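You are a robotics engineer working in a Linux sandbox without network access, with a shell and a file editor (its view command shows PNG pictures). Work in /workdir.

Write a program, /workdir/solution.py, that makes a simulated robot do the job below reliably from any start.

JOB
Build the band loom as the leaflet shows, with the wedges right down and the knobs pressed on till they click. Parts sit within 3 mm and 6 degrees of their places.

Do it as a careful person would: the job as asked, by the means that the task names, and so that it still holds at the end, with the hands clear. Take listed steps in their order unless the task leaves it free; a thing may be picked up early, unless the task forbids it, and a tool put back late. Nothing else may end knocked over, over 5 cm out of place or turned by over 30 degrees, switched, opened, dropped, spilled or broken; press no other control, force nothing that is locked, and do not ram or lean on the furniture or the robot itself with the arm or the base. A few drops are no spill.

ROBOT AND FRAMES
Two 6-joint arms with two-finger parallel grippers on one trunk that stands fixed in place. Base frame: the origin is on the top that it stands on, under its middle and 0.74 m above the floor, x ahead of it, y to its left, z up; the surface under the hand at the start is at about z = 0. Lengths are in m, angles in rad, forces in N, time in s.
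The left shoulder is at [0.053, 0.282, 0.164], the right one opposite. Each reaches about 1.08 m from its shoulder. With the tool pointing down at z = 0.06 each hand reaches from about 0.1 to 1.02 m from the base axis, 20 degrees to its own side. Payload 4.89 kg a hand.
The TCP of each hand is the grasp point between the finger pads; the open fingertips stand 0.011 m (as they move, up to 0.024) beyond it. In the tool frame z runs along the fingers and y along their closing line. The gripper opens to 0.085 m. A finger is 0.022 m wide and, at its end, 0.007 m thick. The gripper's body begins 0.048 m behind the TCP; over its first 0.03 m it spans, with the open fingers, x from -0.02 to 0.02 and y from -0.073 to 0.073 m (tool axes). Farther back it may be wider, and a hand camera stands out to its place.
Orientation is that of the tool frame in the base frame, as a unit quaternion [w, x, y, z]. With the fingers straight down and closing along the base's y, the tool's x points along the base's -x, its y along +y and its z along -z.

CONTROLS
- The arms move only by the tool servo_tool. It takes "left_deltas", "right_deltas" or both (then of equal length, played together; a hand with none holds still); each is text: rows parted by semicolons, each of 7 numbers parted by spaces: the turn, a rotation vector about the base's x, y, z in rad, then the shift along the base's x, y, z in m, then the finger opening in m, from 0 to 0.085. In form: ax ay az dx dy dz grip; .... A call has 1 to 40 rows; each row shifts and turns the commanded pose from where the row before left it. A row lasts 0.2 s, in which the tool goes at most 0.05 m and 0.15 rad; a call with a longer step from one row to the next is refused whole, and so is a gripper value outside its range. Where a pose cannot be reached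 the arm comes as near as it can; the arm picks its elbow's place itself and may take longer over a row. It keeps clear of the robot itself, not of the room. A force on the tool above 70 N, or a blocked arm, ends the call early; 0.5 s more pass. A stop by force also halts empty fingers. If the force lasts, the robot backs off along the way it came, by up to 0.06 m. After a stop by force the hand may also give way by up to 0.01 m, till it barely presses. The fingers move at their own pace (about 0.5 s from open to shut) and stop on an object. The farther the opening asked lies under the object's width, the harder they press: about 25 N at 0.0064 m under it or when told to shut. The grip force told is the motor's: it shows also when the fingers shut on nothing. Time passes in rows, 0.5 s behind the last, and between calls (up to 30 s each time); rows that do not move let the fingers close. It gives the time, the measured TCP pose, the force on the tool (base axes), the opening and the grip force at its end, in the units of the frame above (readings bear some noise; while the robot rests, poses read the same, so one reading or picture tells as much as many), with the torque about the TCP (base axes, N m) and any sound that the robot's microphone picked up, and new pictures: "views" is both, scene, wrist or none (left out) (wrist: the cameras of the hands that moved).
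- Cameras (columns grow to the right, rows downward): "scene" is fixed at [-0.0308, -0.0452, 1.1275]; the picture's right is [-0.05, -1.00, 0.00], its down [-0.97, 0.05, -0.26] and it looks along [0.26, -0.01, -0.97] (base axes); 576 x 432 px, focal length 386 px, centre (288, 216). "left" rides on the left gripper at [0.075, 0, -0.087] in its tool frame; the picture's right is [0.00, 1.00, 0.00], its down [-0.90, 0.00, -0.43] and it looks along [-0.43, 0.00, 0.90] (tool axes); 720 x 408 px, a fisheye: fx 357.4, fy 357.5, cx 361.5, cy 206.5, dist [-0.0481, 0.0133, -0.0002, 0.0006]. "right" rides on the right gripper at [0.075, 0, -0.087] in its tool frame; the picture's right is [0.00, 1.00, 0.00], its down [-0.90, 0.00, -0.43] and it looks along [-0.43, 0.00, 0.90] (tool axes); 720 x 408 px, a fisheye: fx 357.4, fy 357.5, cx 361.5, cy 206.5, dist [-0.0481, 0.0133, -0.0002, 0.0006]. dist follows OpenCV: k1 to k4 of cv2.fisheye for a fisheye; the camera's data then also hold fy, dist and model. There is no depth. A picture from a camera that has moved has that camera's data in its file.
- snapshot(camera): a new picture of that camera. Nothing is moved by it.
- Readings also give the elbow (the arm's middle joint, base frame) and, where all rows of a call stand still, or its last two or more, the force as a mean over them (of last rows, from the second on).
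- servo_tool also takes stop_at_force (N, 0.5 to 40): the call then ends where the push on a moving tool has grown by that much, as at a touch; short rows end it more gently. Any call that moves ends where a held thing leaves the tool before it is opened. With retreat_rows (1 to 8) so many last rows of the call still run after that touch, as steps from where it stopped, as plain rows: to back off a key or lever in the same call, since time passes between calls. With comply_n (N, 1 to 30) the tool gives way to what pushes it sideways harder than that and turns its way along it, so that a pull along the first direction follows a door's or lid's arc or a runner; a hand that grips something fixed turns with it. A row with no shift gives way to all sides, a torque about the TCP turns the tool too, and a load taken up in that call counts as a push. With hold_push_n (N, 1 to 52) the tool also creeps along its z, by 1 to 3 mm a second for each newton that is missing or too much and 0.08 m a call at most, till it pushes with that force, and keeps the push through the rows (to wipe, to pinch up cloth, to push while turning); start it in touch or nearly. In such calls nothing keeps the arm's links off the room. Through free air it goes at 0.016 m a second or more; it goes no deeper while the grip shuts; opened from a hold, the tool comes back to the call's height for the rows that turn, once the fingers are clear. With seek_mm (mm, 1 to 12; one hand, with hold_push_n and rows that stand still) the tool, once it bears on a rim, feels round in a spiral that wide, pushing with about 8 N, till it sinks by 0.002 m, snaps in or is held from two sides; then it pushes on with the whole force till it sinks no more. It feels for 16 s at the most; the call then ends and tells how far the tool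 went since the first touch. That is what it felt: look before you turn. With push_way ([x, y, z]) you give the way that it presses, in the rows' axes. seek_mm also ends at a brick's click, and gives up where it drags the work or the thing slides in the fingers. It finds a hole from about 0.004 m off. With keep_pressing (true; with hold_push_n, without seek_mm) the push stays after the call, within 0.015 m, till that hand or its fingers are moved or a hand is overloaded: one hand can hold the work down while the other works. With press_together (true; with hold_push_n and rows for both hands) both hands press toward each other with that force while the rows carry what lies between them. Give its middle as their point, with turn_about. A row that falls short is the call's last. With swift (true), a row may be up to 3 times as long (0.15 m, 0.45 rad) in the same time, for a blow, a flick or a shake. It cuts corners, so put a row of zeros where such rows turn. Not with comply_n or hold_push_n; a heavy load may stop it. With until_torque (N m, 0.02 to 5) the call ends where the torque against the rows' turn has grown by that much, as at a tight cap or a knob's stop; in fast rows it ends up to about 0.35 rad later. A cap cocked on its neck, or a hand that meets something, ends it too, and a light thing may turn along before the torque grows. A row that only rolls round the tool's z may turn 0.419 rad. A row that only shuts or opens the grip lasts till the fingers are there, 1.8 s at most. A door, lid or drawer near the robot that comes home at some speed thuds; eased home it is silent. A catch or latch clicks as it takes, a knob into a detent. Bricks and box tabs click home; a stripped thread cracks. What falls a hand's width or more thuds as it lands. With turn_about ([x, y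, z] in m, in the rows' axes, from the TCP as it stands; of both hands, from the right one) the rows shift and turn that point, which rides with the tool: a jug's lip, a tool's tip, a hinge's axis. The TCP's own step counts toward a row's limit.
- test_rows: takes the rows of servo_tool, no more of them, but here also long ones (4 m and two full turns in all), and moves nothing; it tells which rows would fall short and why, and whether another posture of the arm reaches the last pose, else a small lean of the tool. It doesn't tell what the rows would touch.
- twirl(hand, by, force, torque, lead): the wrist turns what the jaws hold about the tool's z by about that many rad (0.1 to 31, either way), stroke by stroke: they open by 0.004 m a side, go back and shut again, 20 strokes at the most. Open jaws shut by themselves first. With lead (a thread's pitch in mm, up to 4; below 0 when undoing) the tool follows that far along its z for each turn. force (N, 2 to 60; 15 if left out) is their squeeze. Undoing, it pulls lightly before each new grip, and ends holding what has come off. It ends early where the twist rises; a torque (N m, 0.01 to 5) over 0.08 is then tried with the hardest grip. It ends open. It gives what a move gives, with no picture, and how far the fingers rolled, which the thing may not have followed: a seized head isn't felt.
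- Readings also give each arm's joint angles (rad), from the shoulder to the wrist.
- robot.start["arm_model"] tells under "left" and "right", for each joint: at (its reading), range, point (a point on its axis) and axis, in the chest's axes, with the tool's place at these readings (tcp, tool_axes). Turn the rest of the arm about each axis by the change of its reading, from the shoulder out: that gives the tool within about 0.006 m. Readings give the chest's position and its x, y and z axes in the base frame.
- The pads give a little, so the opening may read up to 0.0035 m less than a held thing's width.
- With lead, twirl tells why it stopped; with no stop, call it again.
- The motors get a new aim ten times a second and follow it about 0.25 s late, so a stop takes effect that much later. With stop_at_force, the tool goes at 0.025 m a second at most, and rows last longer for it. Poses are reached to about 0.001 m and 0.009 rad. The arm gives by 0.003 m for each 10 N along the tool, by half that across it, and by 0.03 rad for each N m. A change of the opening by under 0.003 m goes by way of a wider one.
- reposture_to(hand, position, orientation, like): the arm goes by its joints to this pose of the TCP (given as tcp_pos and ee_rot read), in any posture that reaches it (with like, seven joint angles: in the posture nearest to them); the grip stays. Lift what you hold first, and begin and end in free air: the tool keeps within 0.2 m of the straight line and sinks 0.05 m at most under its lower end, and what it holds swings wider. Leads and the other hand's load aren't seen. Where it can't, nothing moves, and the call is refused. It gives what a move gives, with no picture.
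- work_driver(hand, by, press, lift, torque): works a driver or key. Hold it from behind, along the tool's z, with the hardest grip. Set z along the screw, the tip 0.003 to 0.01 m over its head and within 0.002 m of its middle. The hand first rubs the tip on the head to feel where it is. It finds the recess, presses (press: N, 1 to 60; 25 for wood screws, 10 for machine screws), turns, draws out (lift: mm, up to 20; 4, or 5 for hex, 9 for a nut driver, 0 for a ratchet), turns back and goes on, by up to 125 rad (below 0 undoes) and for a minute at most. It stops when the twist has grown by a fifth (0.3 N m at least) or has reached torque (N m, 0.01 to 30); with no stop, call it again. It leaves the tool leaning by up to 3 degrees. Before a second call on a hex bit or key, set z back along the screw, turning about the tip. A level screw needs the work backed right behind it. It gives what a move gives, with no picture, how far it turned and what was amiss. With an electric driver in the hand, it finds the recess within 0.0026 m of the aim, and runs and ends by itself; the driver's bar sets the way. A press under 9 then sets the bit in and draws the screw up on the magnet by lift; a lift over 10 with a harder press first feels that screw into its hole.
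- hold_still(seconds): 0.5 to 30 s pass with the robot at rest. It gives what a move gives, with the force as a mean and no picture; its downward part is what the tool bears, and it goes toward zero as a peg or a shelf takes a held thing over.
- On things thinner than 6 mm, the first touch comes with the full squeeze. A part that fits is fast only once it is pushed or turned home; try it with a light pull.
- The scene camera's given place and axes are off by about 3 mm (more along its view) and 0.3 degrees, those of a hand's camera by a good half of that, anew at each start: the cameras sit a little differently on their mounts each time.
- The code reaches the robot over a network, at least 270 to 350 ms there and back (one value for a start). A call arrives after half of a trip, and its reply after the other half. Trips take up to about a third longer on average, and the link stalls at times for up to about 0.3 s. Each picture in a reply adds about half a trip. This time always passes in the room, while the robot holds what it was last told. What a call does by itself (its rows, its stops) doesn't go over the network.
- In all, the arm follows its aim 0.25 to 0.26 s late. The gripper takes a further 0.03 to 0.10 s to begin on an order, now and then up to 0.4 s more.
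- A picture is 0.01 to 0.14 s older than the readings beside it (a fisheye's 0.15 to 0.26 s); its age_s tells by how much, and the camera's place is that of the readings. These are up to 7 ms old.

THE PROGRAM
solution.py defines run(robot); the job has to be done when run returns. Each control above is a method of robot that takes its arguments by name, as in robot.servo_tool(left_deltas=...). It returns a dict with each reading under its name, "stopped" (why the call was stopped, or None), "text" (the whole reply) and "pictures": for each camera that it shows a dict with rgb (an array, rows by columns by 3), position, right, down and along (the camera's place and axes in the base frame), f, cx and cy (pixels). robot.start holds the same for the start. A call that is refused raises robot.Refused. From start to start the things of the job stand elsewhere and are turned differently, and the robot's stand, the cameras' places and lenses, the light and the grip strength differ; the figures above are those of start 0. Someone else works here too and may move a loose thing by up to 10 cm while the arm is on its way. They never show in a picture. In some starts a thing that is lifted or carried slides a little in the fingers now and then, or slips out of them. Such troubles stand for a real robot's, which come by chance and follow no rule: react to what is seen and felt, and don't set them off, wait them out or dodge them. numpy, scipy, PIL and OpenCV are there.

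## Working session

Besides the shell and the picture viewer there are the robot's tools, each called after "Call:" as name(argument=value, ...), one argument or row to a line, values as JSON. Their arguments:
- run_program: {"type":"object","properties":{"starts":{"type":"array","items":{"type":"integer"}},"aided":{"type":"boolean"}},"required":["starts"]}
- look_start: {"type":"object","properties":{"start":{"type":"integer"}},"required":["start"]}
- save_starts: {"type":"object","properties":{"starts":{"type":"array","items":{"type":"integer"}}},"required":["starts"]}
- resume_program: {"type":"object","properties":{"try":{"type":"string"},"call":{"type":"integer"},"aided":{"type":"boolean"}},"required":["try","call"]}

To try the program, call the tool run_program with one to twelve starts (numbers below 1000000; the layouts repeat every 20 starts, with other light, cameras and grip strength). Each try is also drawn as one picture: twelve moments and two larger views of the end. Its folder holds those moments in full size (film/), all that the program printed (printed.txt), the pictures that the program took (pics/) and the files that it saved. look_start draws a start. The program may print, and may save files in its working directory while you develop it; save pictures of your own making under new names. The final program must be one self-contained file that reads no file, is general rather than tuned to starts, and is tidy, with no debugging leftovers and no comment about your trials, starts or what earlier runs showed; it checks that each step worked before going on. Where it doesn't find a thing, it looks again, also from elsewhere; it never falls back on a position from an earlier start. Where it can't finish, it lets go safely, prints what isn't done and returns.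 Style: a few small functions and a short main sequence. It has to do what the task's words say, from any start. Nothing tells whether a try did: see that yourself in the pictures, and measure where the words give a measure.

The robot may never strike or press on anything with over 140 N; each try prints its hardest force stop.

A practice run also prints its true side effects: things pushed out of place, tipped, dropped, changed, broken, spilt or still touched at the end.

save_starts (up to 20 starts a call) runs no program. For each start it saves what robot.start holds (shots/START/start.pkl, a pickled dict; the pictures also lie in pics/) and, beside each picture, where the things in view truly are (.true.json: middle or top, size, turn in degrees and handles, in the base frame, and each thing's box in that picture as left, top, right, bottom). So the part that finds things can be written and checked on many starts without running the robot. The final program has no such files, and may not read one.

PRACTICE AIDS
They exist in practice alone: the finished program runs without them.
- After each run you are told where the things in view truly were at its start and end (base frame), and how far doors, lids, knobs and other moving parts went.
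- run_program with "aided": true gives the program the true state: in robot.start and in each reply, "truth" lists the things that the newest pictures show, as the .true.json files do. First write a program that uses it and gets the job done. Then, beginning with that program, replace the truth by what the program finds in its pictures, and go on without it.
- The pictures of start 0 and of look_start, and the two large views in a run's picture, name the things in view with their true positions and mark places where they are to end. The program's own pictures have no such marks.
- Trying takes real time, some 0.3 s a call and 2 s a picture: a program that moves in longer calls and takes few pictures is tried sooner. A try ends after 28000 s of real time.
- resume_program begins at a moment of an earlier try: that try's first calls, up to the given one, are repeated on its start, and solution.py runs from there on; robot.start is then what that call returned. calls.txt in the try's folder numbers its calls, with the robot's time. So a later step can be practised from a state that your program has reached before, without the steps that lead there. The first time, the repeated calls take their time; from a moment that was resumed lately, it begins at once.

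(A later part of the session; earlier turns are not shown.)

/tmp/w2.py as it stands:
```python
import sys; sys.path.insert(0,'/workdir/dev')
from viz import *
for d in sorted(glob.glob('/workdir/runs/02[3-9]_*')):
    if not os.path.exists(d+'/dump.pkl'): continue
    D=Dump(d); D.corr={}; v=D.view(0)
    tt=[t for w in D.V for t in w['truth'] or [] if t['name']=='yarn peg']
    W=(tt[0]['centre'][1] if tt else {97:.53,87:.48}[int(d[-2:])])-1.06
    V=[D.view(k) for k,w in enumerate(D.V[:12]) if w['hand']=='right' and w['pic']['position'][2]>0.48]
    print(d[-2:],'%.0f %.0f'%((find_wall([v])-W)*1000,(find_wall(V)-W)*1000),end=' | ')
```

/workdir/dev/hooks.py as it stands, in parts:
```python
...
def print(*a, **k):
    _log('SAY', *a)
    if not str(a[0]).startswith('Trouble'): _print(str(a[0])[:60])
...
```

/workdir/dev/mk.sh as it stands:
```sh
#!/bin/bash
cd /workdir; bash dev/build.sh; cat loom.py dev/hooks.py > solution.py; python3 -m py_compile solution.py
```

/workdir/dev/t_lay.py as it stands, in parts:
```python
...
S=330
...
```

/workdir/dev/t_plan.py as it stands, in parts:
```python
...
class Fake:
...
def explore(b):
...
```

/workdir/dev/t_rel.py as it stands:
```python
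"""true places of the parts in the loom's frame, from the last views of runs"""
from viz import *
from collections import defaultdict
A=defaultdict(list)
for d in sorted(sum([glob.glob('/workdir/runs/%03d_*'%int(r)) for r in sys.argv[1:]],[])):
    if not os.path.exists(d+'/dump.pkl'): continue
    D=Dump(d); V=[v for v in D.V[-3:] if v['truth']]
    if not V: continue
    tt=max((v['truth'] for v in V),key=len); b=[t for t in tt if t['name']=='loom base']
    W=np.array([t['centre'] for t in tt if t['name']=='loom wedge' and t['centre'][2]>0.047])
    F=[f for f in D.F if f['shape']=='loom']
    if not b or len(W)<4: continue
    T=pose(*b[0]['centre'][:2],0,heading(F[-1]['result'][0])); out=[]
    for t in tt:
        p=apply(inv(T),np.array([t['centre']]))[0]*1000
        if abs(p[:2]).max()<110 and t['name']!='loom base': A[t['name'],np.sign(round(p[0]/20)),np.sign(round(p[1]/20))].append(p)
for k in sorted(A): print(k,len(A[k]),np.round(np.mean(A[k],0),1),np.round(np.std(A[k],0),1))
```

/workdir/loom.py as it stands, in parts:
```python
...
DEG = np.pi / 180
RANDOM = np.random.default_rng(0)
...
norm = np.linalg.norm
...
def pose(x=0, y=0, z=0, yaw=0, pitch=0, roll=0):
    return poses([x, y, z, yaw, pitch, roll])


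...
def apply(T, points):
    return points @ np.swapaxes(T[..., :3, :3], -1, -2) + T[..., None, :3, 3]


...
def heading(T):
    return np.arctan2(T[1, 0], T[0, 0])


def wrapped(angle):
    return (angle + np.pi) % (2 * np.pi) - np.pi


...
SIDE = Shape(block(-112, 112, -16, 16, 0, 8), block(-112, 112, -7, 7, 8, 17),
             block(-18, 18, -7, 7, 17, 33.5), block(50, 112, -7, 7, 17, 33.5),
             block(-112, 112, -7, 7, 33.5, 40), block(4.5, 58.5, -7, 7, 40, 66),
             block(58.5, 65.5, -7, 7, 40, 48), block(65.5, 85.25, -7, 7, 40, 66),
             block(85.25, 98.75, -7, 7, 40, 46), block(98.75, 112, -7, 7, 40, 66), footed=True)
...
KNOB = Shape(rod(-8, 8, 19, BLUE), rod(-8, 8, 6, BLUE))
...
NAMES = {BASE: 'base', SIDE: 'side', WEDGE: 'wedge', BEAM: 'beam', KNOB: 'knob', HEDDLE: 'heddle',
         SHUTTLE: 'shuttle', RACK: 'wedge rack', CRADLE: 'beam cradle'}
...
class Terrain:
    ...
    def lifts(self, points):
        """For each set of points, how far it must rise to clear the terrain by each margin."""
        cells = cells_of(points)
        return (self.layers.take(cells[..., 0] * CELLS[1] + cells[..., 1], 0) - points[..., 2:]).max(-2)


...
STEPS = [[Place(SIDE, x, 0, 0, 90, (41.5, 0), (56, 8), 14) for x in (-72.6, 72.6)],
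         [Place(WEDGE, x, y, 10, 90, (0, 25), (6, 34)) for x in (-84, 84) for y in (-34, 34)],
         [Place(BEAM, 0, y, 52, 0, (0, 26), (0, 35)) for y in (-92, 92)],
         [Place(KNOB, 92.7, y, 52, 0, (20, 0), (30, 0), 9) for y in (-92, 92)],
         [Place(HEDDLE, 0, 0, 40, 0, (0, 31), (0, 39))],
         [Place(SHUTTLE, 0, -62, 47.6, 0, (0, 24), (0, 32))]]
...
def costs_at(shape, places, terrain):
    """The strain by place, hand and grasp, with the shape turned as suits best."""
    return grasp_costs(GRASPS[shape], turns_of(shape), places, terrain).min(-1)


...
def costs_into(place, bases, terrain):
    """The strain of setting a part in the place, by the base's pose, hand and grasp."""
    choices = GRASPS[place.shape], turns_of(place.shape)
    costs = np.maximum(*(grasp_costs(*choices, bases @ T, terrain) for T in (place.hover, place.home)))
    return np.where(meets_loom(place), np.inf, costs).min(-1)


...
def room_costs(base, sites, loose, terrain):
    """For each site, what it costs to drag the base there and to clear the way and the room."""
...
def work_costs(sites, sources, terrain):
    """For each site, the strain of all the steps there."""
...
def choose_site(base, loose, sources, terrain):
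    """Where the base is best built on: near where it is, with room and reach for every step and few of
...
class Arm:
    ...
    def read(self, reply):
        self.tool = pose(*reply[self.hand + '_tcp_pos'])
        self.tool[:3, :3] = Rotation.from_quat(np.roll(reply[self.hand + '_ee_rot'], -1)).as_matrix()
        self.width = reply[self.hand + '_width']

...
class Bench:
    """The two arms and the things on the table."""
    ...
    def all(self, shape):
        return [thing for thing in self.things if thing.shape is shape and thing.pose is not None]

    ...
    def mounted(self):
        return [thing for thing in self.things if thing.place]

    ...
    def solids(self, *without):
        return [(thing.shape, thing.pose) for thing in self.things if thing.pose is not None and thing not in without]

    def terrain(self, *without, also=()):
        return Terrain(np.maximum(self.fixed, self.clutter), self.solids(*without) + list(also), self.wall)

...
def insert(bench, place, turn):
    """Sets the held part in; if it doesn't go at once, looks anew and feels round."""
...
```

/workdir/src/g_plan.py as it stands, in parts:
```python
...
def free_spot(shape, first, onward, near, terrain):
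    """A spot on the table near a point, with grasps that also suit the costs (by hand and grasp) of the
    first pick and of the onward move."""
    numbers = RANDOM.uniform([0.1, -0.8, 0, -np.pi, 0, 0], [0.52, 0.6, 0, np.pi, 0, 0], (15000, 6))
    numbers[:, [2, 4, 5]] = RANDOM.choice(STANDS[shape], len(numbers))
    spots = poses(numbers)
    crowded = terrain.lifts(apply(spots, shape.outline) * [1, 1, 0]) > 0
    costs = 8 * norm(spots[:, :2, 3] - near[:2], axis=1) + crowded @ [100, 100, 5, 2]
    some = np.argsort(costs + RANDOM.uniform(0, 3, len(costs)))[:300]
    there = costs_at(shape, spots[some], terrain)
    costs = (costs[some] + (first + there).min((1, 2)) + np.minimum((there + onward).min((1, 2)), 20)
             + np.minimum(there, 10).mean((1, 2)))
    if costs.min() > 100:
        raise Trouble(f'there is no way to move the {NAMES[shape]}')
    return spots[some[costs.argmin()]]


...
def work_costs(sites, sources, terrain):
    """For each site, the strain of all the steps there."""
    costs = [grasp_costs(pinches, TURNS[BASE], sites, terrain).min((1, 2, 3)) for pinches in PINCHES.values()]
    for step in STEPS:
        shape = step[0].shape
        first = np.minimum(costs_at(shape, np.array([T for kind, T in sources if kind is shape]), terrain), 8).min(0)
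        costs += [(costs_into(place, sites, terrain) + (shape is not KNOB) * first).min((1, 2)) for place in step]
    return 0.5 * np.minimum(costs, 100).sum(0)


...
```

```bash
cd /workdir; export OMP_NUM_THREADS=1; sed -i 's/02\[3-9\]/02[5-9]/' /tmp/w2.py; python3 /tmp/w2.py; echo; python3 - <<'E'
s=open('/workdir/dev/t_plan.py').read()
if '_ins=' not in s:
    s=s.replace("ims=[]\n","""ims=[]
def _ins(b):
    for t in b.mounted(): t.pose=b.base.pose@t.place.home; t.shift=0 if getattr(b,'insp',0) else 0.002
    b.insp=1
_ins=loom.inspect=_ins
""",1)
    open('/workdir/dev/t_plan.py','w').write(s)
E
(python3 dev/t_plan.py 8 6 14 3 > /tmp/o1 2>&1 &  python3 dev/t_plan.py 17 7 2 1 > /tmp/o2 2>&1; wait); cat /tmp/o1 /tmp/o2 | cut -c1-300
```

```text
80 1 -1 | 82 1 1 | 85 -3 -5 | 94 5 5 | 85 -3 -5 | 86 -3 -5 | 87 3 3 | 88 9 9 | 94 7 3 | 97 1 1 | 
The loom is built.
8 site 23,37,74 Rkn/44^36* Rba Lkn/45^28* Rsi/19^38 Rsi/19^9 Rwe^84 Rwe^83 Rwe^108 Rwe^83 Rbe/19^108 Rbe^88 Rkn^72 Rkn^72 Rhe^111 Rsh^104 Rkn Rkn Rsh Rhe | 183 calls 1578 rows 73s
The loom is built.
6 site 0,0,0 Rsi^40 Rsi^10 Lwe^82 Lwe^84 Lwe^86 Lwe^84 Rbe^88 Rbe/19^110 Rkn^41* Rkn/44^72 Lkn/45^83* Lkn^106 Lhe^109 Rsh^145 Rkn Rkn Rsh Rhe | 177 calls 1560 rows 86s
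into [ 0.25 -0.38  0.05] [[inf, inf, inf, 4.1, inf, inf], [inf, inf, inf, inf, inf, inf]] [[inf, inf, inf, 3.6, inf, inf], [inf, inf, inf, inf, inf, inf]]
base [0. 0. 0.] [inf inf inf inf inf inf]
wedge [-0.084  0.034  0.01 ] [inf inf inf inf inf inf]
wedge [-0.084 -0.034  0.01 ] [inf inf inf inf inf inf]
wedge [0.084 0.034 0.01 ] [inf inf inf inf inf inf]
wedge [ 0.084 -0.034  0.01 ] [inf inf inf inf inf inf]
side [0.073 0.    0.   ] [inf inf inf inf inf inf]
side [-0.073  0.     0.   ] [inf inf inf inf inf inf]
beam [ 0.    -0.092  0.052] [inf inf inf inf inf inf]
at [ 0.389 -0.619  0.011] [[inf, inf, inf, inf, inf, inf], [0.0, 0.0, 0.9, 0.9, 0.7, 0.7]]
free if place.shape is free[0].shape])
    ~~~~~^^^^^^^^^^^^^^^^^^^^^^^^^^^^^^^^^^^^^^^^^^^^^^^^^^^^^^^^^^^^^^^^^^
  File "/workdir/loom.py", line 1523, in mount
    return put_aside(bench, to_move[0])
  File "/workdir/dev/t_plan.py", line 71, in pa
    raise RuntimeError('loop')
RuntimeError: loop

14 site 70,0,-91 Rkn^27* Rkn^61* Rba Rsi^10 Rsi^38 Rwe^82 Rwe^84 Rwe^85 Rwe^85 Rbe/20^99 Rbe/20^44* Rbe^27* Rbe^27* | 115 calls 1028 rows 75s
The loom is built.
3 site 32,-31,-12 Rba Lkn/45^28* Rsi^10 Lsi^11 Lwe^84 Lwe^83 Lwe^85 Lwe/19^84 Rbe^86 Rbe^109 Lkn^74 Lkn/45^81* Lkn^74 Lhe^109 Rsh^106 Lkn Lkn Lsh Rhe | 187 calls 1668 rows 73s
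The loom is built.
17 site 0,0,0 Lkn/45^41* Lkn/45^29* Lsi^10 Lsi^40 Lwe^82 Lwe^84 Lwe^85 Lwe/19^84 Lbe^88 Lbe^88 Rkn^72 Lkn^105 Lhe^108 Lsh/19^45* Rsh^145 Rkn Rkn Lsh Lhe | 185 calls 1581 rows 80s
The loom is built.
7 site -34,-18,-10 Lba Rkn/45^39* Rsi^10 Lsi/19^41 Lwe^82 Lwe^84 Lwe^85 Lwe^86 Lbe^87 Lbe^108 Rkn^72 Rkn/45^87* Rkn^74 Lhe^89 Rsh/40^116* Rsh^145 Rkn Rkn Lsh Lhe | 193 calls 1688 rows 87s
The loom is built.
2 site 28,42,1 Rba Lsi^40 Lkn/44^28* Rsi^40 Lwe^84 Lwe^83 Lwe^83 Lwe/20^83 Rbe^94 Rbe^108 Lkn^84 Rkn/45^72 Lhe^112 Rsh/19^144 Lkn Rkn Lsh Lhe | 183 calls 1694 rows 77s
The loom is built.
1 site 0,0,0 Rkn/45^68* Rsi^10 Lsi^10 Lwe^82 Lwe^84 Lwe^85 Lwe^85 Rbe^88 Rbe^109 Rkn^72 Rkn^28* Lkn/44^72 Lhe^111 Rsh^110 Rkn Rkn Lsh Lhe | 176 calls 1403 rows 72s
```

```bash
cd /workdir; export OMP_NUM_THREADS=1; sed -n 84,110p dev/t_plan.py; rm -f a.png; python3 dev/t_plan.py 14 14 2>&1 | grep -E "^14|loop" | cut -c1-300
```

```text
        if truth_pose(t_) is None: rect(im,t_,(0,0,255))
    for s,T in ASIDE: shape_on(im,s,T,(255,0,255))
    shape_on(im,SITE,B.base.pose,(255,0,0)); cv2.circle(im,px(apply(B.base.pose,np.array([[0.12,0,0]]))[0]),3,(255,0,0),-1)
    cv2.putText(im,str(I),(2,14),0,0.5,(0,0,0)); cv2.imwrite('/tmp/plan%d.png'%I,im[...,::-1])
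14 site 50,0,-118 Rkn^27* Rba Rkn^82* Rsi^9 Rsi/19^9 Rwe^84 Rwe^84 Rwe^84 Rwe/20^86 Rbe/20^87 Rbe/20^41* Rbe/19^109 Rkn/44^72 Rkn/45^72 Rhe^110 Rsh^104 Rkn Rkn Rsh Rhe | 186 calls 1516 rows 56s
14 site 34,5,-115 Rba Rba Rkn/45^28* Rsi^10 Rsi/20^9 Rwe^84 Rwe^82 Rwe^85 Rwe/20^84 Rbe/20^109 Rbe/20^42* Rbe/19^108 Rkn^72 Rkn^27* Rkn/45^75 Rhe^108 Rsh^106 Rkn Rkn Rsh Rhe | 196 calls 1651 rows 50s
```

View /workdir/a.png

```text
The path /workdir/a.png does not exist. Please provide a valid path.
```

View /tmp/plan14.png

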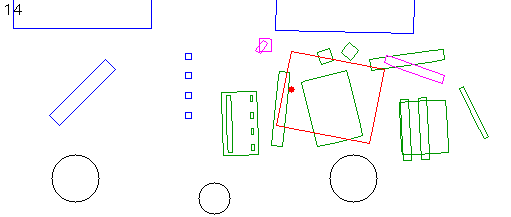

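```bash
cd /workdir; export OMP_NUM_THREADS=1; cat > dev/t_site.py <<'E'
"""repeats the site choice: t_site.py N.. """
import sys; A=sys.argv[1:]; sys.argv[1:]=[]
exec(open('/workdir/dev/t_plan.py').read())
for I in map(int,A):
    F=Fake(I); b=Bench(F); b.explore(); loose=b.all(SIDE)+b.all(KNOB); ter=b.terrain(b.base,*loose); L=[(t.shape,t.pose) for t in loose]
    for k in range(6):
        t=time.process_time(); S=choose_site(b.base.pose,L,b.solids(),ter); t=time.process_time()-t
        det=[]
        for step in STEPS:
            sh=step[0].shape; first=costs_at(sh,np.array([T for kind,T in b.solids() if kind is sh]),ter).min(0)
            det+=['%s%.0f/%.0f'%(NAMES[sh][0],costs_into(p,S[None],ter).min(),(costs_into(p,S[None],ter)+first).min()) for p in step]
        print(I,'%d,%d,%d'%(*(S-b.base.pose)[:2,3]*1000,wrapped(heading(S)-heading(b.base.pose))/DEG),'room %.1f work %.1f'%(room_costs(b.base.pose,S[None],L,ter)[0],work_costs(S[None],b.solids(),ter)[0]),' '.join(det),'%.0fs'%t,flush=True)
E
python3 dev/t_site.py 14 8
```

```text
14 50,0,-118 room 10.2 work 15.1 s1/1 s1/1 w1/1 w1/2 w0/0 w1/1 b0/4 b2/inf k0/3 k2/5 h0/1 s0/5 26s
14 29,3,-115 room 7.8 work 16.9 s1/2 s1/1 w1/2 w1/2 w0/0 w1/1 b0/4 b3/inf k0/3 k2/4 h1/1 s1/5 23s
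14 11,63,-102 room 9.1 work 16.6 s1/2 s2/2 w1/2 w1/2 w0/0 w1/1 b0/4 b3/inf k0/5 k2/inf h1/1 s0/5 24s
14 74,62,-104 room 12.6 work 12.5 s1/1 s0/0 w0/1 w1/2 w0/0 w0/0 b0/4 b2/inf k0/3 k1/inf h0/0 s0/4 22s
14 31,1,-116 room 7.9 work 16.9 s1/2 s1/1 w1/2 w1/2 w0/1 w1/1 b0/4 b3/inf k0/3 k2/5 h1/1 s1/5 24s
14 81,60,-106 room 12.8 work 12.1 s1/1 s0/0 w0/1 w1/2 w0/1 w0/1 b0/4 b2/inf k0/3 k1/inf h0/1 s0/5 25s
8 18,39,23 room 4.8 work 13.6 s0/2 s1/2 w0/1 w0/1 w1/1 w0/1 b2/4 b0/3 k5/6 k0/5 h0/2 s1/6 27s
8 22,31,23 room 5.8 work 13.1 s0/2 s1/2 w0/1 w0/1 w1/1 w0/1 b2/5 b0/3 k3/5 k0/5 h0/2 s1/6 26s
8 23,45,74 room 8.3 work 10.7 s1/2 s0/2 w1/2 w0/1 w0/1 w0/1 b1/5 b0/3 k0/9 k0/inf h0/2 s1/5 21s
8 38,48,13 room 5.8 work 13.1 s0/2 s0/2 w0/1 w0/1 w1/1 w0/1 b1/3 b0/3 k5/7 k0/5 h0/2 s1/5 20s
8 16,36,28 room 5.9 work 13.0 s0/2 s1/2 w0/1 w0/1 w1/1 w0/1 b3/5 b0/3 k3/4 k0/5 h0/2 s1/6 20s
8 44,81,85 room 9.2 work 9.7 s1/2 s0/2 w1/1 w0/1 w0/1 w0/1 b1/4 b0/3 k0/inf k0/inf h0/2 s0/5 21s
```

```bash
cd /workdir; export OMP_NUM_THREADS=1; python3 - <<'E'
import sys; sys.path.insert(0,'/workdir/dev'); from sub import *
G='src/g_plan.py'
sub(G,"""    crowded = terrain.lifts(apply(spots, shape.outline) * [1, 1, 0]) > 0
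    costs = 8 * norm(spots[:, :2, 3] - near[:2], axis=1) + crowded @ [100, 100, 5, 2]
    some = np.argsort(costs + RANDOM.uniform(0, 3, len(costs)))[:300]
""","""    crowded = terrain.lifts(apply(spots, shape.outline) * [1, 1, 0]) > 0
    costs = 8 * norm(spots[:, :2, 3] - near[:2], axis=1) + crowded @ [100, 100, 5, 2]
    some = np.union1d(*(np.argsort(costs + RANDOM.uniform(0, luck, len(costs)))[:250] for luck in (3, 60)))
""")
sub(G,"""        first = np.minimum(costs_at(shape, np.array([T for kind, T in sources if kind is shape]), terrain), 8).min(0)
""","""        first = costs_at(shape, np.array([T for kind, T in sources if kind is shape]), terrain).min(0)
        first = np.minimum(first, 8) + 8 * np.isinf(first).all(1, keepdims=True)  # with a new grip, or hand
""")
E
bash dev/mk.sh; (python3 dev/t_plan.py 14 14 14 4 > /tmp/o1 2>&1 &  python3 dev/t_plan.py 9 11 13 16 > /tmp/o2 2>&1; wait); cat /tmp/o1 /tmp/o2 | grep -v built | cut -c1-300
```

```text
14 site 50,0,-118 Rkn^27* Rba Rkn^38* Rsi^9 Rsi/19^9 Rwe^84 Rwe^84 Rwe^82 Rwe/20^86 Rbe/20^87 Rbe/20^104* Rbe/20^84 Rkn/44^72 Rkn/44^72 Rhe^110 Rsh^106 Rkn Rkn Rsh Rhe | 188 calls 1541 rows 67s
14 site 32,4,-116 Rba Rba Rkn/44^28* Rsi^10 Rsi/19^9 Rwe^82 Rwe^82 Rwe^83 Rwe/20^85 Rbe/20^87 Rbe/20^54* Rbe/20^108 Rkn^72 Rkn^27* Rkn/44^72 Rhe^109 Rsh^106 Rkn Rkn Rsh Rhe | 195 calls 1604 rows 66s
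14 site 58,1,-118 Rkn^27* Rba Rkn^35* Rsi^9 Rsi^9 Rwe^82 Rwe^84 Rwe^107 Rwe/20^86 Rbe/20^86 Rbe/20^104* Rbe/20^88 Rkn/45^72 Rkn/45^74 Rhe^109 Rsh^106 Rkn Rkn Rsh Rhe | 188 calls 1632 rows 62s
4 site 0,0,0 Rkn/45^79* Rsi^12 Lsi^10 Lwe^84 Lwe^82 Lwe/20^86 Lwe/45^85 Rbe^109 Rbe^87 Rkn^72 Lkn/44^84 Lhe/20^111 Rsh/40^119 Rkn Rkn Lsh Lhe | 168 calls 1350 rows 61s
9 site -2,19,24 Lba Lsi^9 Rsi^9 Lwe^82 Lwe^84 Lwe^83 Lwe/19^86 Rbe/19^88 Rbe/19^110 Rkn/45^78 Rkn^27* Rkn/44^71 Lhe^106 Rsh^104 Lkn Lkn Rsh Rhe | 181 calls 1668 rows 65s
11 site 30,5,14 Lba Rkn/44^47* Rkn/45^28* Rsi^40 Lsi^74 Lwe^83 Lwe^83 Lwe^83 Lwe^106 Rbe/19^95 Rbe/19^108 Rkn^86 Rkn^106 Lhe^111 Rsh/19^144 Lkn Rkn Lsh Rhe | 191 calls 1815 rows 69s
13 site 49,63,-14 Rba Lsi^9 Rkn^28* Rsi^38 Lwe^84 Lwe^84 Lwe^84 Lwe^84 Rbe/19^87 Rbe/19^95 Rkn/44^72 Rkn/44^72 Lhe^111 Rsh/40^44* Rsh^104 Lkn Rkn Rsh Rhe | 188 calls 1548 rows 69s
16 site 0,0,0 Rkn/44^39* Rkn/45^87* Lsi^8 Rsi^9 Lwe^84 Lwe^86 Lwe^85 Lwe^83 Lbe^95 Lbe^111 Rkn^85 Rkn^106 Lhe^112 Rsh/19^41* Rsh^146 Lkn Rkn Lsh Rhe | 191 calls 1874 rows 66s
```

Call:
run_program(
  starts=[97,87,88,86,89,90,91,92],
  aided=true,
)

```text
start 97: the program ran to its end; ended at 506 s after 163 calls; force stops 0; side effects: none; picture: runs/027_start97/film.png
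truly, at the start (base frame, m): loom base middle [0.291, 0.102, 0.016], turned -90.0 degrees; loom side middle [0.173, 0.182, 0.033], turned 4.0 degrees; loom side middle [0.248, -0.06, 0.033], turned 84.0 degrees; loom wedge middle [0.293, 0.363, 0.045], turned -109.0 degrees; loom wedge middle [0.34, 0.347, 0.045], turned -109.0 degrees; loom wedge middle [0.388, 0.331, 0.045], turned -109.0 degrees; loom wedge middle [0.435, 0.315, 0.045], turned -109.0 degrees; heddle middle [0.386, 0.405, 0.05], turned -19.0 degrees; loom beam middle [0.208, -0.157, 0.02], turned -85.0 degrees; loom beam middle [0.212, -0.212, 0.02], turned -85.0 degrees; stick shuttle middle [0.343, -0.377, 0.014], turned -26.0 degrees; beam knob middle [0.423, 0.17, 0.008], turned -152.0 degrees; beam knob middle [0.404, -0.009, 0.008], turned -115.0 degrees; loom leaflet middle [0.597, 0.022, 0.133], turned -93.0 degrees; yarn peg middle [0.43, 0.53, 0.058], turned -90.0 degrees; yarn peg middle [0.37, 0.53, 0.058], turned -90.0 degrees
truly, at the end (base frame, m): loom base middle [0.29, 0.103, 0.016], turned -89.0 degrees; loom side middle [0.289, 0.176, 0.033], turned 91.0 degrees; loom side middle [0.291, 0.031, 0.033], turned 90.0 degrees; loom wedge middle [0.202, 0.214, 0.01], turned -86.0 degrees; loom wedge middle [0.324, 0.019, 0.049], turned -89.0 degrees; loom wedge middle [0.322, 0.187, 0.049], turned -90.0 degrees; loom wedge middle [0.254, 0.187, 0.049], turned -90.0 degrees; heddle middle [0.386, 0.405, 0.05], turned -18.0 degrees; loom beam middle [0.208, -0.157, 0.02], turned -85.0 degrees; loom beam middle [0.212, -0.212, 0.02], turned -85.0 degrees; stick shuttle middle [0.343, -0.377, 0.014], turned -26.0 degrees; beam knob middle [0.455, -0.14, 0.02], turned -92.0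 degrees; beam knob middle [0.356, -0.116, 0.02], turned -160.0 degrees; wedge holder middle [0.376, 0.374, 0.014], turned -108.0 degrees; yarn peg middle [0.43, 0.53, 0.058], turned -90.0 degrees; yarn peg middle [0.37, 0.53, 0.058], turned -90.0 degrees
Not done: wedge not in place, beam not in place, beam not in

start 87: the program ran to its end; ended at 905 s after 306 calls; force stops 0; side effects: none; picture: runs/027_start87/film.png
truly, at the start (base frame, m): loom base middle [0.306, 0.079, 0.016], turned -95.0 degrees; loom side middle [0.152, 0.271, 0.033], turned 173.0 degrees; loom side middle [0.195, -0.097, 0.033], turned -107.0 degrees; loom wedge middle [0.291, 0.258, 0.045], turned -81.0 degrees; loom wedge middle [0.341, 0.266, 0.045], turned -81.0 degrees; loom wedge middle [0.39, 0.274, 0.045], turned -81.0 degrees; loom wedge middle [0.439, 0.282, 0.045], turned -81.0 degrees; heddle middle [0.355, 0.339, 0.05], turned 9.0 degrees; loom beam middle [0.26, -0.193, 0.02], turned -99.0 degrees; loom beam middle [0.251, -0.248, 0.02], turned -99.0 degrees; stick shuttle middle [0.205, -0.373, 0.014], turned -14.0 degrees; beam knob middle [0.432, 0.12, 0.008], turned 24.0 degrees; beam knob middle [0.394, -0.069, 0.008], turned 73.0 degrees; loom leaflet middle [0.578, 0.042, 0.133], turned -91.0 degrees; yarn peg middle [0.43, 0.48, 0.058], turned -90.0 degrees; yarn peg middle [0.37, 0.48, 0.058], turned -90.0 degrees
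truly, at the end (base frame, m): loom base middle [0.264, 0.078, 0.016], turned -103.0 degrees; loom side middle [0.28, 0.149, 0.033], turned -103.0 degrees; loom side middle [0.249, 0.007, 0.033], turned -102.0 degrees; loom wedge middle [0.213, 0.003, 0.049], turned -102.0 degrees; loom wedge middle [0.316, 0.153, 0.049], turned -104.0 degrees; loom wedge middle [0.249, 0.168, 0.049], turned -103.0 degrees; loom wedge middle [0.279, -0.012, 0.049], turned -102.0 degrees; heddle middle [0.264, 0.078, 0.082], turned 78.0 degrees; loom beam middle [0.352, 0.049, 0.052], turned -13.0 degrees; loom beam middle [0.173, 0.091, 0.052], turned -12.0 degrees; stick shuttle middle [0.203, 0.091, 0.061], turned 78.0 degrees; beam knob middle [0.155, 0.008, 0.052], turned -12.0 degrees; beam knob middle [0.333, -0.034, 0.052], turned 167.0 degrees; yarn peg middle [0.43, 0.48, 0.058], turned -90.0 degrees; yarn peg middle [0.37, 0.48, 0.058], turned -90.0 degrees; yarn peg middle [0.31, 0.48, 0.058], turned -90.0 degrees
The loom is built.

start 88: the program ran to its end; ended at 936 s after 304 calls; force stops 0; side effects: none; picture: runs/027_start88/film.png
truly, at the start (base frame, m): loom base middle [0.295, -0.258, 0.016], turned -89.0 degrees; loom side middle [0.119, -0.23, 0.033], turned 37.0 degrees; loom side middle [0.294, -0.418, 0.033], turned 94.0 degrees; loom wedge middle [0.234, -0.01, 0.045], turned -87.0 degrees; loom wedge middle [0.284, -0.007, 0.045], turned -87.0 degrees; loom wedge middle [0.334, -0.004, 0.045], turned -87.0 degrees; loom wedge middle [0.383, -0.001, 0.045], turned -87.0 degrees; heddle middle [0.305, 0.064, 0.05], turned 3.0 degrees; loom beam middle [0.309, -0.48, 0.02], turned -94.0 degrees; loom beam middle [0.305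, -0.535, 0.02], turned -94.0 degrees; stick shuttle middle [0.454, -0.661, 0.014], turned 173.0 degrees; beam knob middle [0.436, -0.134, 0.008], turned -168.0 degrees; beam knob middle [0.421, -0.248, 0.008], turned -70.0 degrees; wedge holder middle [0.306, 0.032, 0.014], turned -87.0 degrees; yarn peg middle [0.37, 0.18, 0.058], turned -90.0 degrees; yarn peg middle [0.43, 0.18, 0.058], turned -90.0 degrees
truly, at the end (base frame, m): loom base middle [0.33, -0.183, 0.016], turned -9.0 degrees; loom side middle [0.402, -0.195, 0.033], turned -8.0 degrees; loom side middle [0.258, -0.172, 0.033], turned 171.0 degrees; loom wedge middle [0.252, -0.136, 0.049], turned -9.0 degrees; loom wedge middle [0.241, -0.204, 0.049], turned -9.0 degrees; loom wedge middle [0.408, -0.229, 0.049], turned -8.0 degrees; loom wedge middle [0.418, -0.162, 0.049], turned -9.0 degrees; heddle middle [0.33, -0.183, 0.082], turned -9.0 degrees; loom beam middle [0.353, -0.094, 0.052], turned 81.0 degrees; loom beam middle [0.323, -0.275, 0.052], turned 81.0 degrees; stick shuttle middle [0.319, -0.244, 0.061], turned 171.0 degrees; beam knob middle [0.437, -0.107, 0.052], turned 81.0 degrees; beam knob middle [0.407, -0.288, 0.052], turned 81.0 degrees; axle post middle [0.43, 0.24, 0.059], turned -90.0 degrees; yarn peg middle [0.43, 0.18, 0.058], turned -90.0 degrees; yarn peg middle [0.37, 0.18, 0.058], turned -90.0 degrees
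The loom is built.

start 86: the program ran to its end; ended at 777 s after 273 calls; force stops 0; side effects: none; picture: runs/027_start86/film.png
truly, at the start (base frame, m): loom base middle [0.303, -0.051, 0.016], turned -105.0 degrees; loom side middle [0.161, -0.054, 0.033], turned -9.0 degrees; loom side middle [0.321, -0.227, 0.033], turned -92.0 degrees; loom wedge middle [0.14, 0.206, 0.045], turned -110.0 degrees; loom wedge middle [0.187, 0.189, 0.045], turned -110.0 degrees; loom wedge middle [0.234, 0.172, 0.045], turned -110.0 degrees; loom wedge middle [0.281, 0.156, 0.045], turned -110.0 degrees; heddle middle [0.234, 0.247, 0.05], turned -20.0 degrees; loom beam middle [0.334, -0.29, 0.02], turned -91.0 degrees; loom beam middle [0.333, -0.345, 0.02], turned -91.0 degrees; stick shuttle middle [0.471, -0.453, 0.014], turned -2.0 degrees; beam knob middle [0.442, -0.088, 0.008], turned 158.0 degrees; beam knob middle [0.452, -0.155, 0.008], turned 19.0 degrees; loom leaflet middle [0.599, -0.07, 0.133], turned -90.0 degrees; beam holder middle [0.342, -0.342, 0.013], turned -91.0 degrees; yarn peg middle [0.43, 0.38, 0.058], turned -90.0 degrees
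truly, at the end (base frame, m): loom base middle [0.298, -0.043, 0.016], turned -106.0 degrees; loom side middle [0.279, -0.114, 0.033], turned 75.0 degrees; loom side middle [0.318, 0.027, 0.033], turned -106.0 degrees; loom wedge middle [0.308, -0.134, 0.049], turned -106.0 degrees; loom wedge middle [0.243, -0.116, 0.049], turned -105.0 degrees; loom wedge middle [0.353, 0.029, 0.049], turned -106.0 degrees; loom wedge middle [0.288, 0.047, 0.049], turned -106.0 degrees; heddle middle [0.298, -0.043, 0.082], turned -105.0 degrees; loom beam middle [0.385, -0.076, 0.052], turned -15.0 degrees; loom beam middle [0.208, -0.025, 0.052], turned -15.0 degrees; stick shuttle middle [0.239, -0.026, 0.061], turned 75.0 degrees; beam knob middle [0.186, -0.107, 0.052], turned 165.0 degrees; beam knob middle [0.363, -0.158, 0.052], turned 165.0 degrees; yarn peg middle [0.43, 0.38, 0.058], turned -90.0 degrees; yarn peg middle [0.37, 0.38, 0.058], turned -90.0 degrees; yarn peg middle [0.31, 0.38, 0.058], turned -90.0 degrees
The loom is built.

start 89: the program ran to its end; ended at 753 s after 262 calls; force stops 0; side effects: none; picture: runs/027_start89/film.png
truly, at the start (base frame, m): loom base middle [0.249, -0.072, 0.016], turned 66.0 degrees; loom side middle [0.332, 0.091, 0.033], turned -88.0 degrees; loom side middle [0.325, -0.225, 0.033], turned -90.0 degrees; loom wedge middle [0.157, 0.145, 0.045], turned -80.0 degrees; loom wedge middle [0.206, 0.154, 0.045], turned -80.0 degrees; loom wedge middle [0.256, 0.162, 0.045], turned -80.0 degrees; loom wedge middle [0.305, 0.171, 0.045], turned -80.0 degrees; heddle middle [0.219, 0.227, 0.05], turned 10.0 degrees; loom beam middle [0.303, -0.277, 0.02], turned -92.0 degrees; loom beam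 middle [0.301, -0.332, 0.02], turned -92.0 degrees; stick shuttle middle [0.404, -0.474, 0.014], turned -152.0 degrees; beam knob middle [0.396, -0.056, 0.008], turned -98.0 degrees; beam knob middle [0.401, -0.148, 0.008], turned -94.0 degrees; loom leaflet middle [0.579, 0.018, 0.133], turned -87.0 degrees; beam holder middle [0.31, -0.329, 0.013], turned -92.0 degrees; yarn peg middle [0.43, 0.38, 0.058], turned -90.0 degrees
truly, at the end (base frame, m): loom base middle [0.247, -0.053, 0.016], turned 89.0 degrees; loom side middle [0.247, 0.02, 0.033], turned -91.0 degrees; loom side middle [0.246, -0.126, 0.033], turned -91.0 degrees; loom wedge middle [0.211, -0.137, 0.049], turned -90.0 degrees; loom wedge middle [0.28, -0.138, 0.049], turned -90.0 degrees; loom wedge middle [0.214, 0.032, 0.049], turned -91.0 degrees; loom wedge middle [0.282, 0.03, 0.049], turned -91.0 degrees; heddle middle [0.246, -0.052, 0.082], turned 89.0 degrees; loom beam middle [0.339, -0.046, 0.052], turned 179.0 degrees; loom beam middle [0.155, -0.044, 0.052], turned 179.0 degrees; stick shuttle middle [0.309, -0.054, 0.061], turned -90.0 degrees; beam knob middle [0.156, 0.041, 0.052], turned 179.0 degrees; beam knob middle [0.34, 0.038, 0.052], turned 179.0 degrees; yarn peg middle [0.43, 0.38, 0.058], turned -90.0 degrees; yarn peg middle [0.37, 0.38, 0.058], turned -90.0 degrees; yarn peg middle [0.31, 0.38, 0.058], turned -90.0 degrees
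The loom is built.

start 90: the program ran to its end; ended at 260 s after 85 calls; force stops 0; side effects: none; picture: runs/027_start90/film.png
truly, at the start (base frame, m): loom base middle [0.278, 0.06, 0.016], turned -171.0 degrees; loom side middle [0.338, 0.192, 0.033], turned -90.0 degrees; loom side middle [0.222, -0.091, 0.033], turned -97.0 degrees; loom wedge middle [0.192, 0.249, 0.045], turned -71.0 degrees; loom wedge middle [0.239, 0.265, 0.045], turned -71.0 degrees; loom wedge middle [0.286, 0.281, 0.045], turned -71.0 degrees; loom wedge middle [0.333, 0.297, 0.045], turned -71.0 degrees; heddle middle [0.24, 0.339, 0.05], turned 19.0 degrees; loom beam middle [0.337, -0.188, 0.02], turned -91.0 degrees; loom beam middle [0.336, -0.243, 0.02], turned -91.0 degrees; stick shuttle middle [0.293, -0.377, 0.014], turned 26.0 degrees; beam knob middle [0.452, 0.131, 0.008], turned 137.0 degrees; beam knob middle [0.436, 0.051, 0.008], turned -122.0 degrees; loom leaflet middle [0.609, 0.044, 0.133], turned -92.0 degrees; yarn peg middle [0.43, 0.48, 0.058], turned -90.0 degrees; yarn peg middle [0.37, 0.48, 0.058], turned -90.0 degrees
truly, at the end (base frame, m): loom base middle [0.278, 0.06, 0.016], turned -171.0 degrees; loom side middle [0.338, 0.192, 0.033], turned -90.0 degrees; loom side middle [0.222, -0.091, 0.033], turned -97.0 degrees; loom wedge middle [0.199, 0.251, 0.045], turned -71.0 degrees; loom wedge middle [0.246, 0.267, 0.045], turned -71.0 degrees; loom wedge middle [0.293, 0.283, 0.045], turned -71.0 degrees; loom wedge middle [0.34, 0.299, 0.045], turned -71.0 degrees; heddle middle [0.248, 0.342, 0.05], turned 19.0 degrees; loom beam middle [0.337, -0.188, 0.02], turned -91.0 degrees; loom beam middle [0.336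, -0.243, 0.02], turned -91.0 degrees; stick shuttle middle [0.293, -0.377, 0.014], turned 26.0 degrees; beam knob middle [0.452, 0.131, 0.008], turned 137.0 degrees; beam knob middle [0.436, 0.051, 0.008], turned -122.0 degrees; yarn peg middle [0.43, 0.48, 0.058], turned -90.0 degrees; yarn peg middle [0.37, 0.48, 0.058], turned -90.0 degrees; yarn peg middle [0.31, 0.48, 0.058], turned -90.0 degrees
Not done: side not in place, side not in place, wedge not in

start 91: the program ran to its end; ended at 772 s after 272 calls; force stops 0; side effects: none; picture: runs/027_start91/film.png
truly, at the start (base frame, m): loom base middle [0.24, -0.022, 0.016], turned 158.0 degrees; loom side middle [0.268, 0.142, 0.033], turned -88.0 degrees; loom side middle [0.207, -0.164, 0.033], turned -91.0 degrees; loom wedge middle [0.217, 0.199, 0.045], turned -72.0 degrees; loom wedge middle [0.265, 0.214, 0.045], turned -72.0 degrees; loom wedge middle [0.312, 0.23, 0.045], turned -72.0 degrees; loom wedge middle [0.36, 0.245, 0.045], turned -72.0 degrees; heddle middle [0.267, 0.289, 0.05], turned 18.0 degrees; loom beam middle [0.296, -0.26, 0.02], turned -100.0 degrees; loom beam middle [0.286, -0.314, 0.02], turned -100.0 degrees; stick shuttle middle [0.285, -0.368, 0.023], turned -10.0 degrees; beam knob middle [0.408, 0.016, 0.008], turned 84.0 degrees; beam knob middle [0.4, -0.079, 0.008], turned -3.0 degrees; loom leaflet middle [0.553, 0.011, 0.133], turned -88.0 degrees; yarn peg middle [0.38, 0.43, 0.058], turned -90.0 degrees; beam holder middle [0.295, -0.313, 0.013], turned -100.0 degrees
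truly, at the end (base frame, m): loom base middle [0.264, -0.007, 0.016], turned 177.0 degrees; loom side middle [0.337, -0.01, 0.033], turned -3.0 degrees; loom side middle [0.191, -0.003, 0.033], turned -2.0 degrees; loom wedge middle [0.181, 0.031, 0.049], turned -2.0 degrees; loom wedge middle [0.178, -0.037, 0.049], turned -3.0 degrees; loom wedge middle [0.35, 0.023, 0.049], turned -3.0 degrees; loom wedge middle [0.347, -0.045, 0.049], turned -3.0 degrees; heddle middle [0.264, -0.007, 0.082], turned -3.0 degrees; loom beam middle [0.252, -0.098, 0.052], turned -93.0 degrees; loom beam middle [0.262, 0.085, 0.052], turned -93.0 degrees; stick shuttle middle [0.267, 0.056, 0.061], turned 177.0 degrees; beam knob middle [0.167, -0.094, 0.052], turned 87.0 degrees; beam knob middle [0.177, 0.089, 0.052], turned -93.0 degrees; yarn peg middle [0.38, 0.43, 0.058], turned -90.0 degrees; yarn peg middle [0.32, 0.43, 0.058], turned -90.0 degrees; yarn peg middle [0.26, 0.43, 0.058], turned -90.0 degrees
The loom is built.

start 92: the program ran to its end; ended at 470 s after 149 calls; force stops 0; side effects: none; picture: runs/027_start92/film.png
truly, at the start (base frame, m): loom base middle [0.232, 0.026, 0.016], turned 10.0 degrees; loom side middle [0.22, 0.287, 0.033], turned 25.0 degrees; loom side middle [0.29, -0.104, 0.033], turned -94.0 degrees; loom wedge middle [0.349, 0.303, 0.045], turned -100.0 degrees; loom wedge middle [0.398, 0.294, 0.045], turned -100.0 degrees; loom wedge middle [0.447, 0.285, 0.045], turned -100.0 degrees; loom wedge middle [0.497, 0.276, 0.045], turned -100.0 degrees; heddle middle [0.435, 0.358, 0.05], turned -10.0 degrees; loom beam middle [0.263, -0.179, 0.02], turned -94.0 degrees; loom beam middle [0.259,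 -0.234, 0.02], turned -94.0 degrees; stick shuttle middle [0.355, -0.36, 0.014], turned -178.0 degrees; beam knob middle [0.456, 0.057, 0.008], turned -60.0 degrees; beam knob middle [0.45, -0.085, 0.008], turned -101.0 degrees; loom leaflet middle [0.612, 0.011, 0.133], turned -90.0 degrees; wedge holder middle [0.429, 0.326, 0.014], turned -100.0 degrees; yarn peg middle [0.43, 0.48, 0.058], turned -90.0 degrees
truly, at the end (base frame, m): loom base middle [0.264, 0.048, 0.016], turned 4.0 degrees; loom side middle [0.192, 0.043, 0.033], turned 4.0 degrees; loom side middle [0.336, 0.054, 0.033], turned -176.0 degrees; loom wedge middle [0.178, 0.076, 0.049], turned -176.0 degrees; loom wedge middle [0.345, 0.089, 0.049], turned -175.0 degrees; loom wedge middle [0.35, 0.02, 0.049], turned -176.0 degrees; loom wedge middle [0.394, 0.191, 0.004], turned 71.0 degrees; heddle middle [0.435, 0.357, 0.05], turned -11.0 degrees; loom beam middle [0.263, -0.179, 0.02], turned -94.0 degrees; loom beam middle [0.259, -0.234, 0.02], turned -94.0 degrees; stick shuttle middle [0.355, -0.36, 0.014], turned -178.0 degrees; beam knob middle [0.456, 0.057, 0.008], turned -60.0 degrees; beam knob middle [0.45, -0.085, 0.008], turned -101.0 degrees; yarn peg middle [0.43, 0.48, 0.058], turned -90.0 degrees; yarn peg middle [0.37, 0.48, 0.058], turned -90.0 degrees; yarn peg middle [0.31, 0.48, 0.058], turned -90.0 degrees
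Not done: wedge not in place, beam not in place, beam not in
```

```bash
cd /workdir; for s in 97 87 88 86 89 90 91 92; do echo == $s; grep -E "SAY|ASIDE|END|CRASH|CENTRE|STAND" runs/027_start$s/log.txt | cut -c1-130 | tr '\n' ';' ; echo; done; echo; head -60 runs/027_start90/log.txt | cut -c1-170;  python3 dev/t_rel.py 27 | grep -E "beam|shut|hed"
```

```text
== 97
[42] ASIDE knob;[51] ASIDE knob;[140] SAY Trouble: the wedge slipped out of the hand.;[148] ASIDE wedge;[148] SAY Trouble: there is no way to move the wedge.;[155] ASIDE wedge;[155] SAY Trouble: there is no way to move the wedge.;[162] ASIDE wedge;[162] SAY Trouble: there is no way to move the wedge.;[163] SAY Not done: wedge not in place, beam not in place, beam not in place, knob not in place, knob not in place, heddle not in ;[163] END t=505 cpu=123;
== 87
[66] SAY Trouble: the side does not sit in its place.;[199] ASIDE knob;[244] ASIDE shuttle;[252] SAY Trouble: the shuttle met something on its way down.;[264] ASIDE shuttle;[291] CENTRE knob -2.3;[306] SAY The loom is built.;[306] END t=904 cpu=173;
== 88
[49] ASIDE knob;[60] ASIDE knob;[103] SAY Trouble: the side is not where it was.;[304] SAY The loom is built.;[304] END t=936 cpu=169;
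== 86
[181] ASIDE knob;[249] CENTRE knob 2.2;[258] CENTRE shuttle 4.0;[273] SAY The loom is built.;[273] END t=776 cpu=126;
== 89
[181] ASIDE knob;[245] CENTRE knob -2.0;[262] SAY The loom is built.;[262] END t=752 cpu=128;
== 90
[21] SAY Trouble: the left arm was stopped: stopped in row 5 (left hand): the arm was blocked (upper arm on something outside); th;[42] SAY Trouble: the left arm was stopped: stopped in row 6 (left hand): the arm was blocked (upper arm on something outside); th;[63] SAY Trouble: the left arm was stopped: stopped in row 8 (left hand): the arm was blocked (upper arm on something outside); th;[84] SAY Trouble: the left arm was stopped: stopped in row 10 (left hand): the arm was blocked (upper arm on something outside); t;[85] SAY Not done: side not in place, side not in place, wedge not in place, wedge not in place, wedge not in place, wedge not in ;[85] END t=259 cpu=11;
== 91
[51] ASIDE knob;[60] ASIDE knob;[256] CENTRE shuttle -2.4;[272] SAY The loom is built.;[272] END t=772 cpu=133;
== 92
[126] SAY Trouble: the wedge slipped out of the hand.;[134] ASIDE wedge;[134] SAY Trouble: there is no way to move the wedge.;[141] ASIDE wedge;[141] SAY Trouble: there is no way to move the wedge.;[148] ASIDE wedge;[148] SAY Trouble: there is no way to move the wedge.;[149] SAY Not done: wedge not in place, beam not in place, beam not in place, knob not in place, knob not in place, heddle not in ;[149] END t=470 cpu=116;

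[4] wall -0.581
[21]       ! stopped in row 5 (left hand): the arm was blocked (upper arm []
[21] SAY Trouble: the left arm was stopped: stopped in row 5 (left hand): the arm was blocked (upper arm on something outside); the commanded pose is now the measured one
[25] wall -0.581
[42]       ! stopped in row 6 (left hand): the arm was blocked (upper arm []
[42] SAY Trouble: the left arm was stopped: stopped in row 6 (left hand): the arm was blocked (upper arm on something outside); the commanded pose is now the measured one
[46] wall -0.581
[63]       ! stopped in row 8 (left hand): the arm was blocked (upper arm []
[63] SAY Trouble: the left arm was stopped: stopped in row 8 (left hand): the arm was blocked (upper arm on something outside); the commanded pose is now the measured one
[67] wall -0.581
[84]       ! stopped in row 10 (left hand): the arm was blocked (upper ar []
[84] SAY Trouble: the left arm was stopped: stopped in row 10 (left hand): the arm was blocked (upper arm on something outside); the commanded pose is now the measured on
[85] SAY Not done: side not in place, side not in place, wedge not in place, wedge not in place, wedge not in place, wedge not in place, beam not in place, beam not in pl
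[85] END t=259 cpu=11
('beam knob', np.int64(1), np.int64(-1)) 5 [ 91.7 -91.7  52. ] [0.4 0.4 0. ]
('beam knob', np.int64(1), np.int64(1)) 5 [93.7 91.9 52. ] [0.6 0.7 0. ]
('heddle', np.int64(0), np.int64(0)) 5 [ 0.2  0.2 82. ] [0.4 0.4 0. ]
('loom beam', np.int64(0), np.int64(-1)) 5 [  6.9 -91.8  52. ] [0.7 0.2 0. ]
('loom beam', np.int64(0), np.int64(1)) 5 [ 8.6 92.  52. ] [0.6 0.5 0. ]
('stick shuttle', np.int64(0), np.int64(-1)) 5 [ -0.5 -62.2  61. ] [0.7 0.6 0. ]
```

```bash
cd /workdir; for s in 97 92; do grep -B8 -A12 "slipped" runs/027_start$s/log.txt | cut -c1-150; done; grep -B12 -A3 "SAY Trouble" runs/027_start87/log.txt | cut -c1-150;  sed -n 17,24p runs/027_start90/calls.txt | cut -c1-200
```

```text
[134]     fit#32 mount loom v38 q0.63 n945 d 0.3 0.1 -0.0 / 0.0 0.0 -0.1 err -2 1 0
[134]     fit#33 sits wedge v38 q0.59 n46 d -0.3 -0.7 -0.0 / -0.1 -0.0 0.0 err -1 1 -0
[134]   seat wedge True -0.3 -0.7 -0.0 / 0.2
[134] PICK wedge left at 292 363 6 lean 19 cost 3.1 t=387 cpu=100
[136]     fit#34 take wedge v39 q0.51 n14 d 0.4 -1.0 -0.0 / 0.4 0.1 2.8 err -1 1 -0
[138]     push 40 left 0.6 f -0.4 -0.5 -0.7
[139]     grip 0 -> 8.2
[140]       ! stopped in row 20 (left hand): the held thing left the tool; []
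[140] SAY Trouble: the wedge slipped out of the hand.
[141]     grip 28 -> 28.1
[148]     fit#35 locate loom v42,40,41 q0.66 n2468 d 0.4 0.5 -0.0 / 0.0 0.0 0.0 err -1 1 0
[148]   search wedge q0.53 n211 at 163 214 4 err -1 2 -0
[148] ASIDE wedge
[148] SAY Trouble: there is no way to move the wedge.
[155]     fit#36 locate loom v43,45,44 q0.66 n2041 d 0.3 0.1 0.0 / 0.0 0.0 0.1 err -1 0 0
[155]   search wedge q0.55 n227 at 163 212 9 err -1 1 0
[155] ASIDE wedge
[155] SAY Trouble: there is no way to move the wedge.
[162]     fit#37 locate loom v48,46,47 q0.66 n2355 d -0.1 -0.1 0.0 / 0.0 0.0 -0.0 err -1 0 0
[162]   search wedge q0.66 n221 at 162 212 9 err -1 1 -0
[162] ASIDE wedge
[120]     fit#29 mount loom v36 q0.55 n900 d 0.0 0.1 0.0 / 0.0 0.0 0.0 err -0 1 0
[120]     fit#30 sits wedge v36 q0.56 n52 d 0.0 0.4 0.1 / 0.0 -0.1 -0.0 err -1 0 0
[120]   seat wedge True 0.0 0.4 0.1 / 0.1
[120] PICK wedge left at 496 276 6 lean 0 cost 2.2 t=360 cpu=100
[122]     fit#31 take wedge v37 q0.65 n46 d 0.4 0.5 -0.0 / -0.5 0.2 -1.0 err -1 0 -0
[124]     push 40 left 0.1 f 0.1 0.1 0.7
[125]     grip 0 -> 7.9
[126]       ! stopped in row 16 (left hand): the held thing left the tool; []
[126] SAY Trouble: the wedge slipped out of the hand.
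[127]     grip 28 -> 28.1
[134]     fit#32 locate loom v40,39,38 q0.53 n2233 d -0.5 -0.5 -0.0 / 0.0 0.0 0.1 err -1 -0 0
[134]   search wedge q0.66 n249 at 407 228 4 err -0 -0 0
[134] ASIDE wedge
[134] SAY Trouble: there is no way to move the wedge.
[141]     fit#33 locate wedge rack v41,42,43 q0.70 n509 d -0.2 -1.2 0.0 / 0.0 0.0 -0.9 err -0 0 -0
[141]   search wedge q0.71 n245 at 406 228 4 err -0 -0 -0
[141] ASIDE wedge
[141] SAY Trouble: there is no way to move the wedge.
[148]     fit#34 locate wedge rack v44,45,46 q0.65 n477 d 0.1 -0.2 0.0 / 0.0 0.0 0.0 err -0 0 -0
[148]   search wedge q0.66 n254 at 406 228 4 err -0 -0 -0
[148] ASIDE wedge
[58]     fit#10 loom_f loom v21 q0.61 n387 d 0.2 -0.0 0.0 / 0.0 0.0 -0.1 err -2 -0 0
[59]     bring 0.3 4.0 -3.3 -0.2 -0.8 0.4
[60]       ! stopped in row 6 (right hand): the force on the tool changed []
[60]     push 14 left 6.3 f 0.0 -0.3 1.7
[61]     push 14 left 1.2 f -0.1 -0.7 -1.0
[62]     fit#11 catche loom v22 q0.61 n323 d -3.7 -0.5 0.0 / 0.0 0.0 -0.1 err -2 1 0
[62]     catches True
[63]     push 34 left 1.1 f -1.0 -0.1 -2.2
[64]     grip 36 -> 36.4
[66]     fit#12 mount loom v23 q0.58 n471 d -6.8 -0.9 0.0 / 0.0 0.0 0.4 err -2 0 0
[66]     fit#13 sits side v23 q0.67 n185 d 0.3 -4.3 0.6 / -0.0 -0.1 -0.4 err -2 -0 1
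[66]   seat side False 0.3 -4.3 0.6 / 0.4
[66] SAY Trouble: the side does not sit in its place.
[73]     fit#14 locate loom v24,26,25 q0.61 n1155 d 0.0 0.4 0.0 / 0.0 0.0 -0.1 err -2 0 0
[73]   search side q0.65 n1069 at 255 4 1 err -2 -0 1
[73]   seat side False 0.1 -4.1 0.6 / 0.3
--
[241]     push 35 left 3.5 f 0.4 -0.1 0.3
[242]     grip 32 -> 32.0
[244]     fit#76 mount loom v66 q0.59 n819 d -0.2 -0.3 0.0 / 0.0 0.0 -0.0 err -1 -0 0
[244]     fit#77 sits heddle v66 q0.70 n111 d -0.1 -0.9 -0.0 / 0.1 -0.0 -0.1 err -1 -0 -0
[244]   seat heddle True -0.1 -0.9 -0.0 / 0.1
[244] ASIDE shuttle
[244] PICK shuttle right at 203 -373 0 lean 39 cost 4.8 t=699 cpu=153
[247]     fit#78 take shuttle v67 q0.76 n92 d 0.5 0.8 -0.0 / 0.0 0.0 -0.1 err -1 0 -1
[249]     push 40 left 0.1 f -0.7 -1.3 -0.1
[250]     grip 0 -> 11.1
[252]       ! stopped in row 3 (right hand): the force on the tool changed []
[252]     push 33 left 32.6 f -0.2 -0.9 0.0
[252] SAY Trouble: the shuttle met something on its way down.
[254]       ! stopped in row 3 (right hand): the force on the tool changed []
[254]     push 35 left 34.4 f 7.0 -2.6 -1.0
[255]     wiggle 0.0 -> z 25.7 f 5.8 -0.2 2.8
17 43.3 s snapshot
18 50.1 s servo_tool
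19 57.8 s servo_tool
20 58.1 s snapshot
21 60.2 s servo_tool
22 67.3 s servo_tool
23 69.3 s servo_tool
24 76.5 s servo_tool
```

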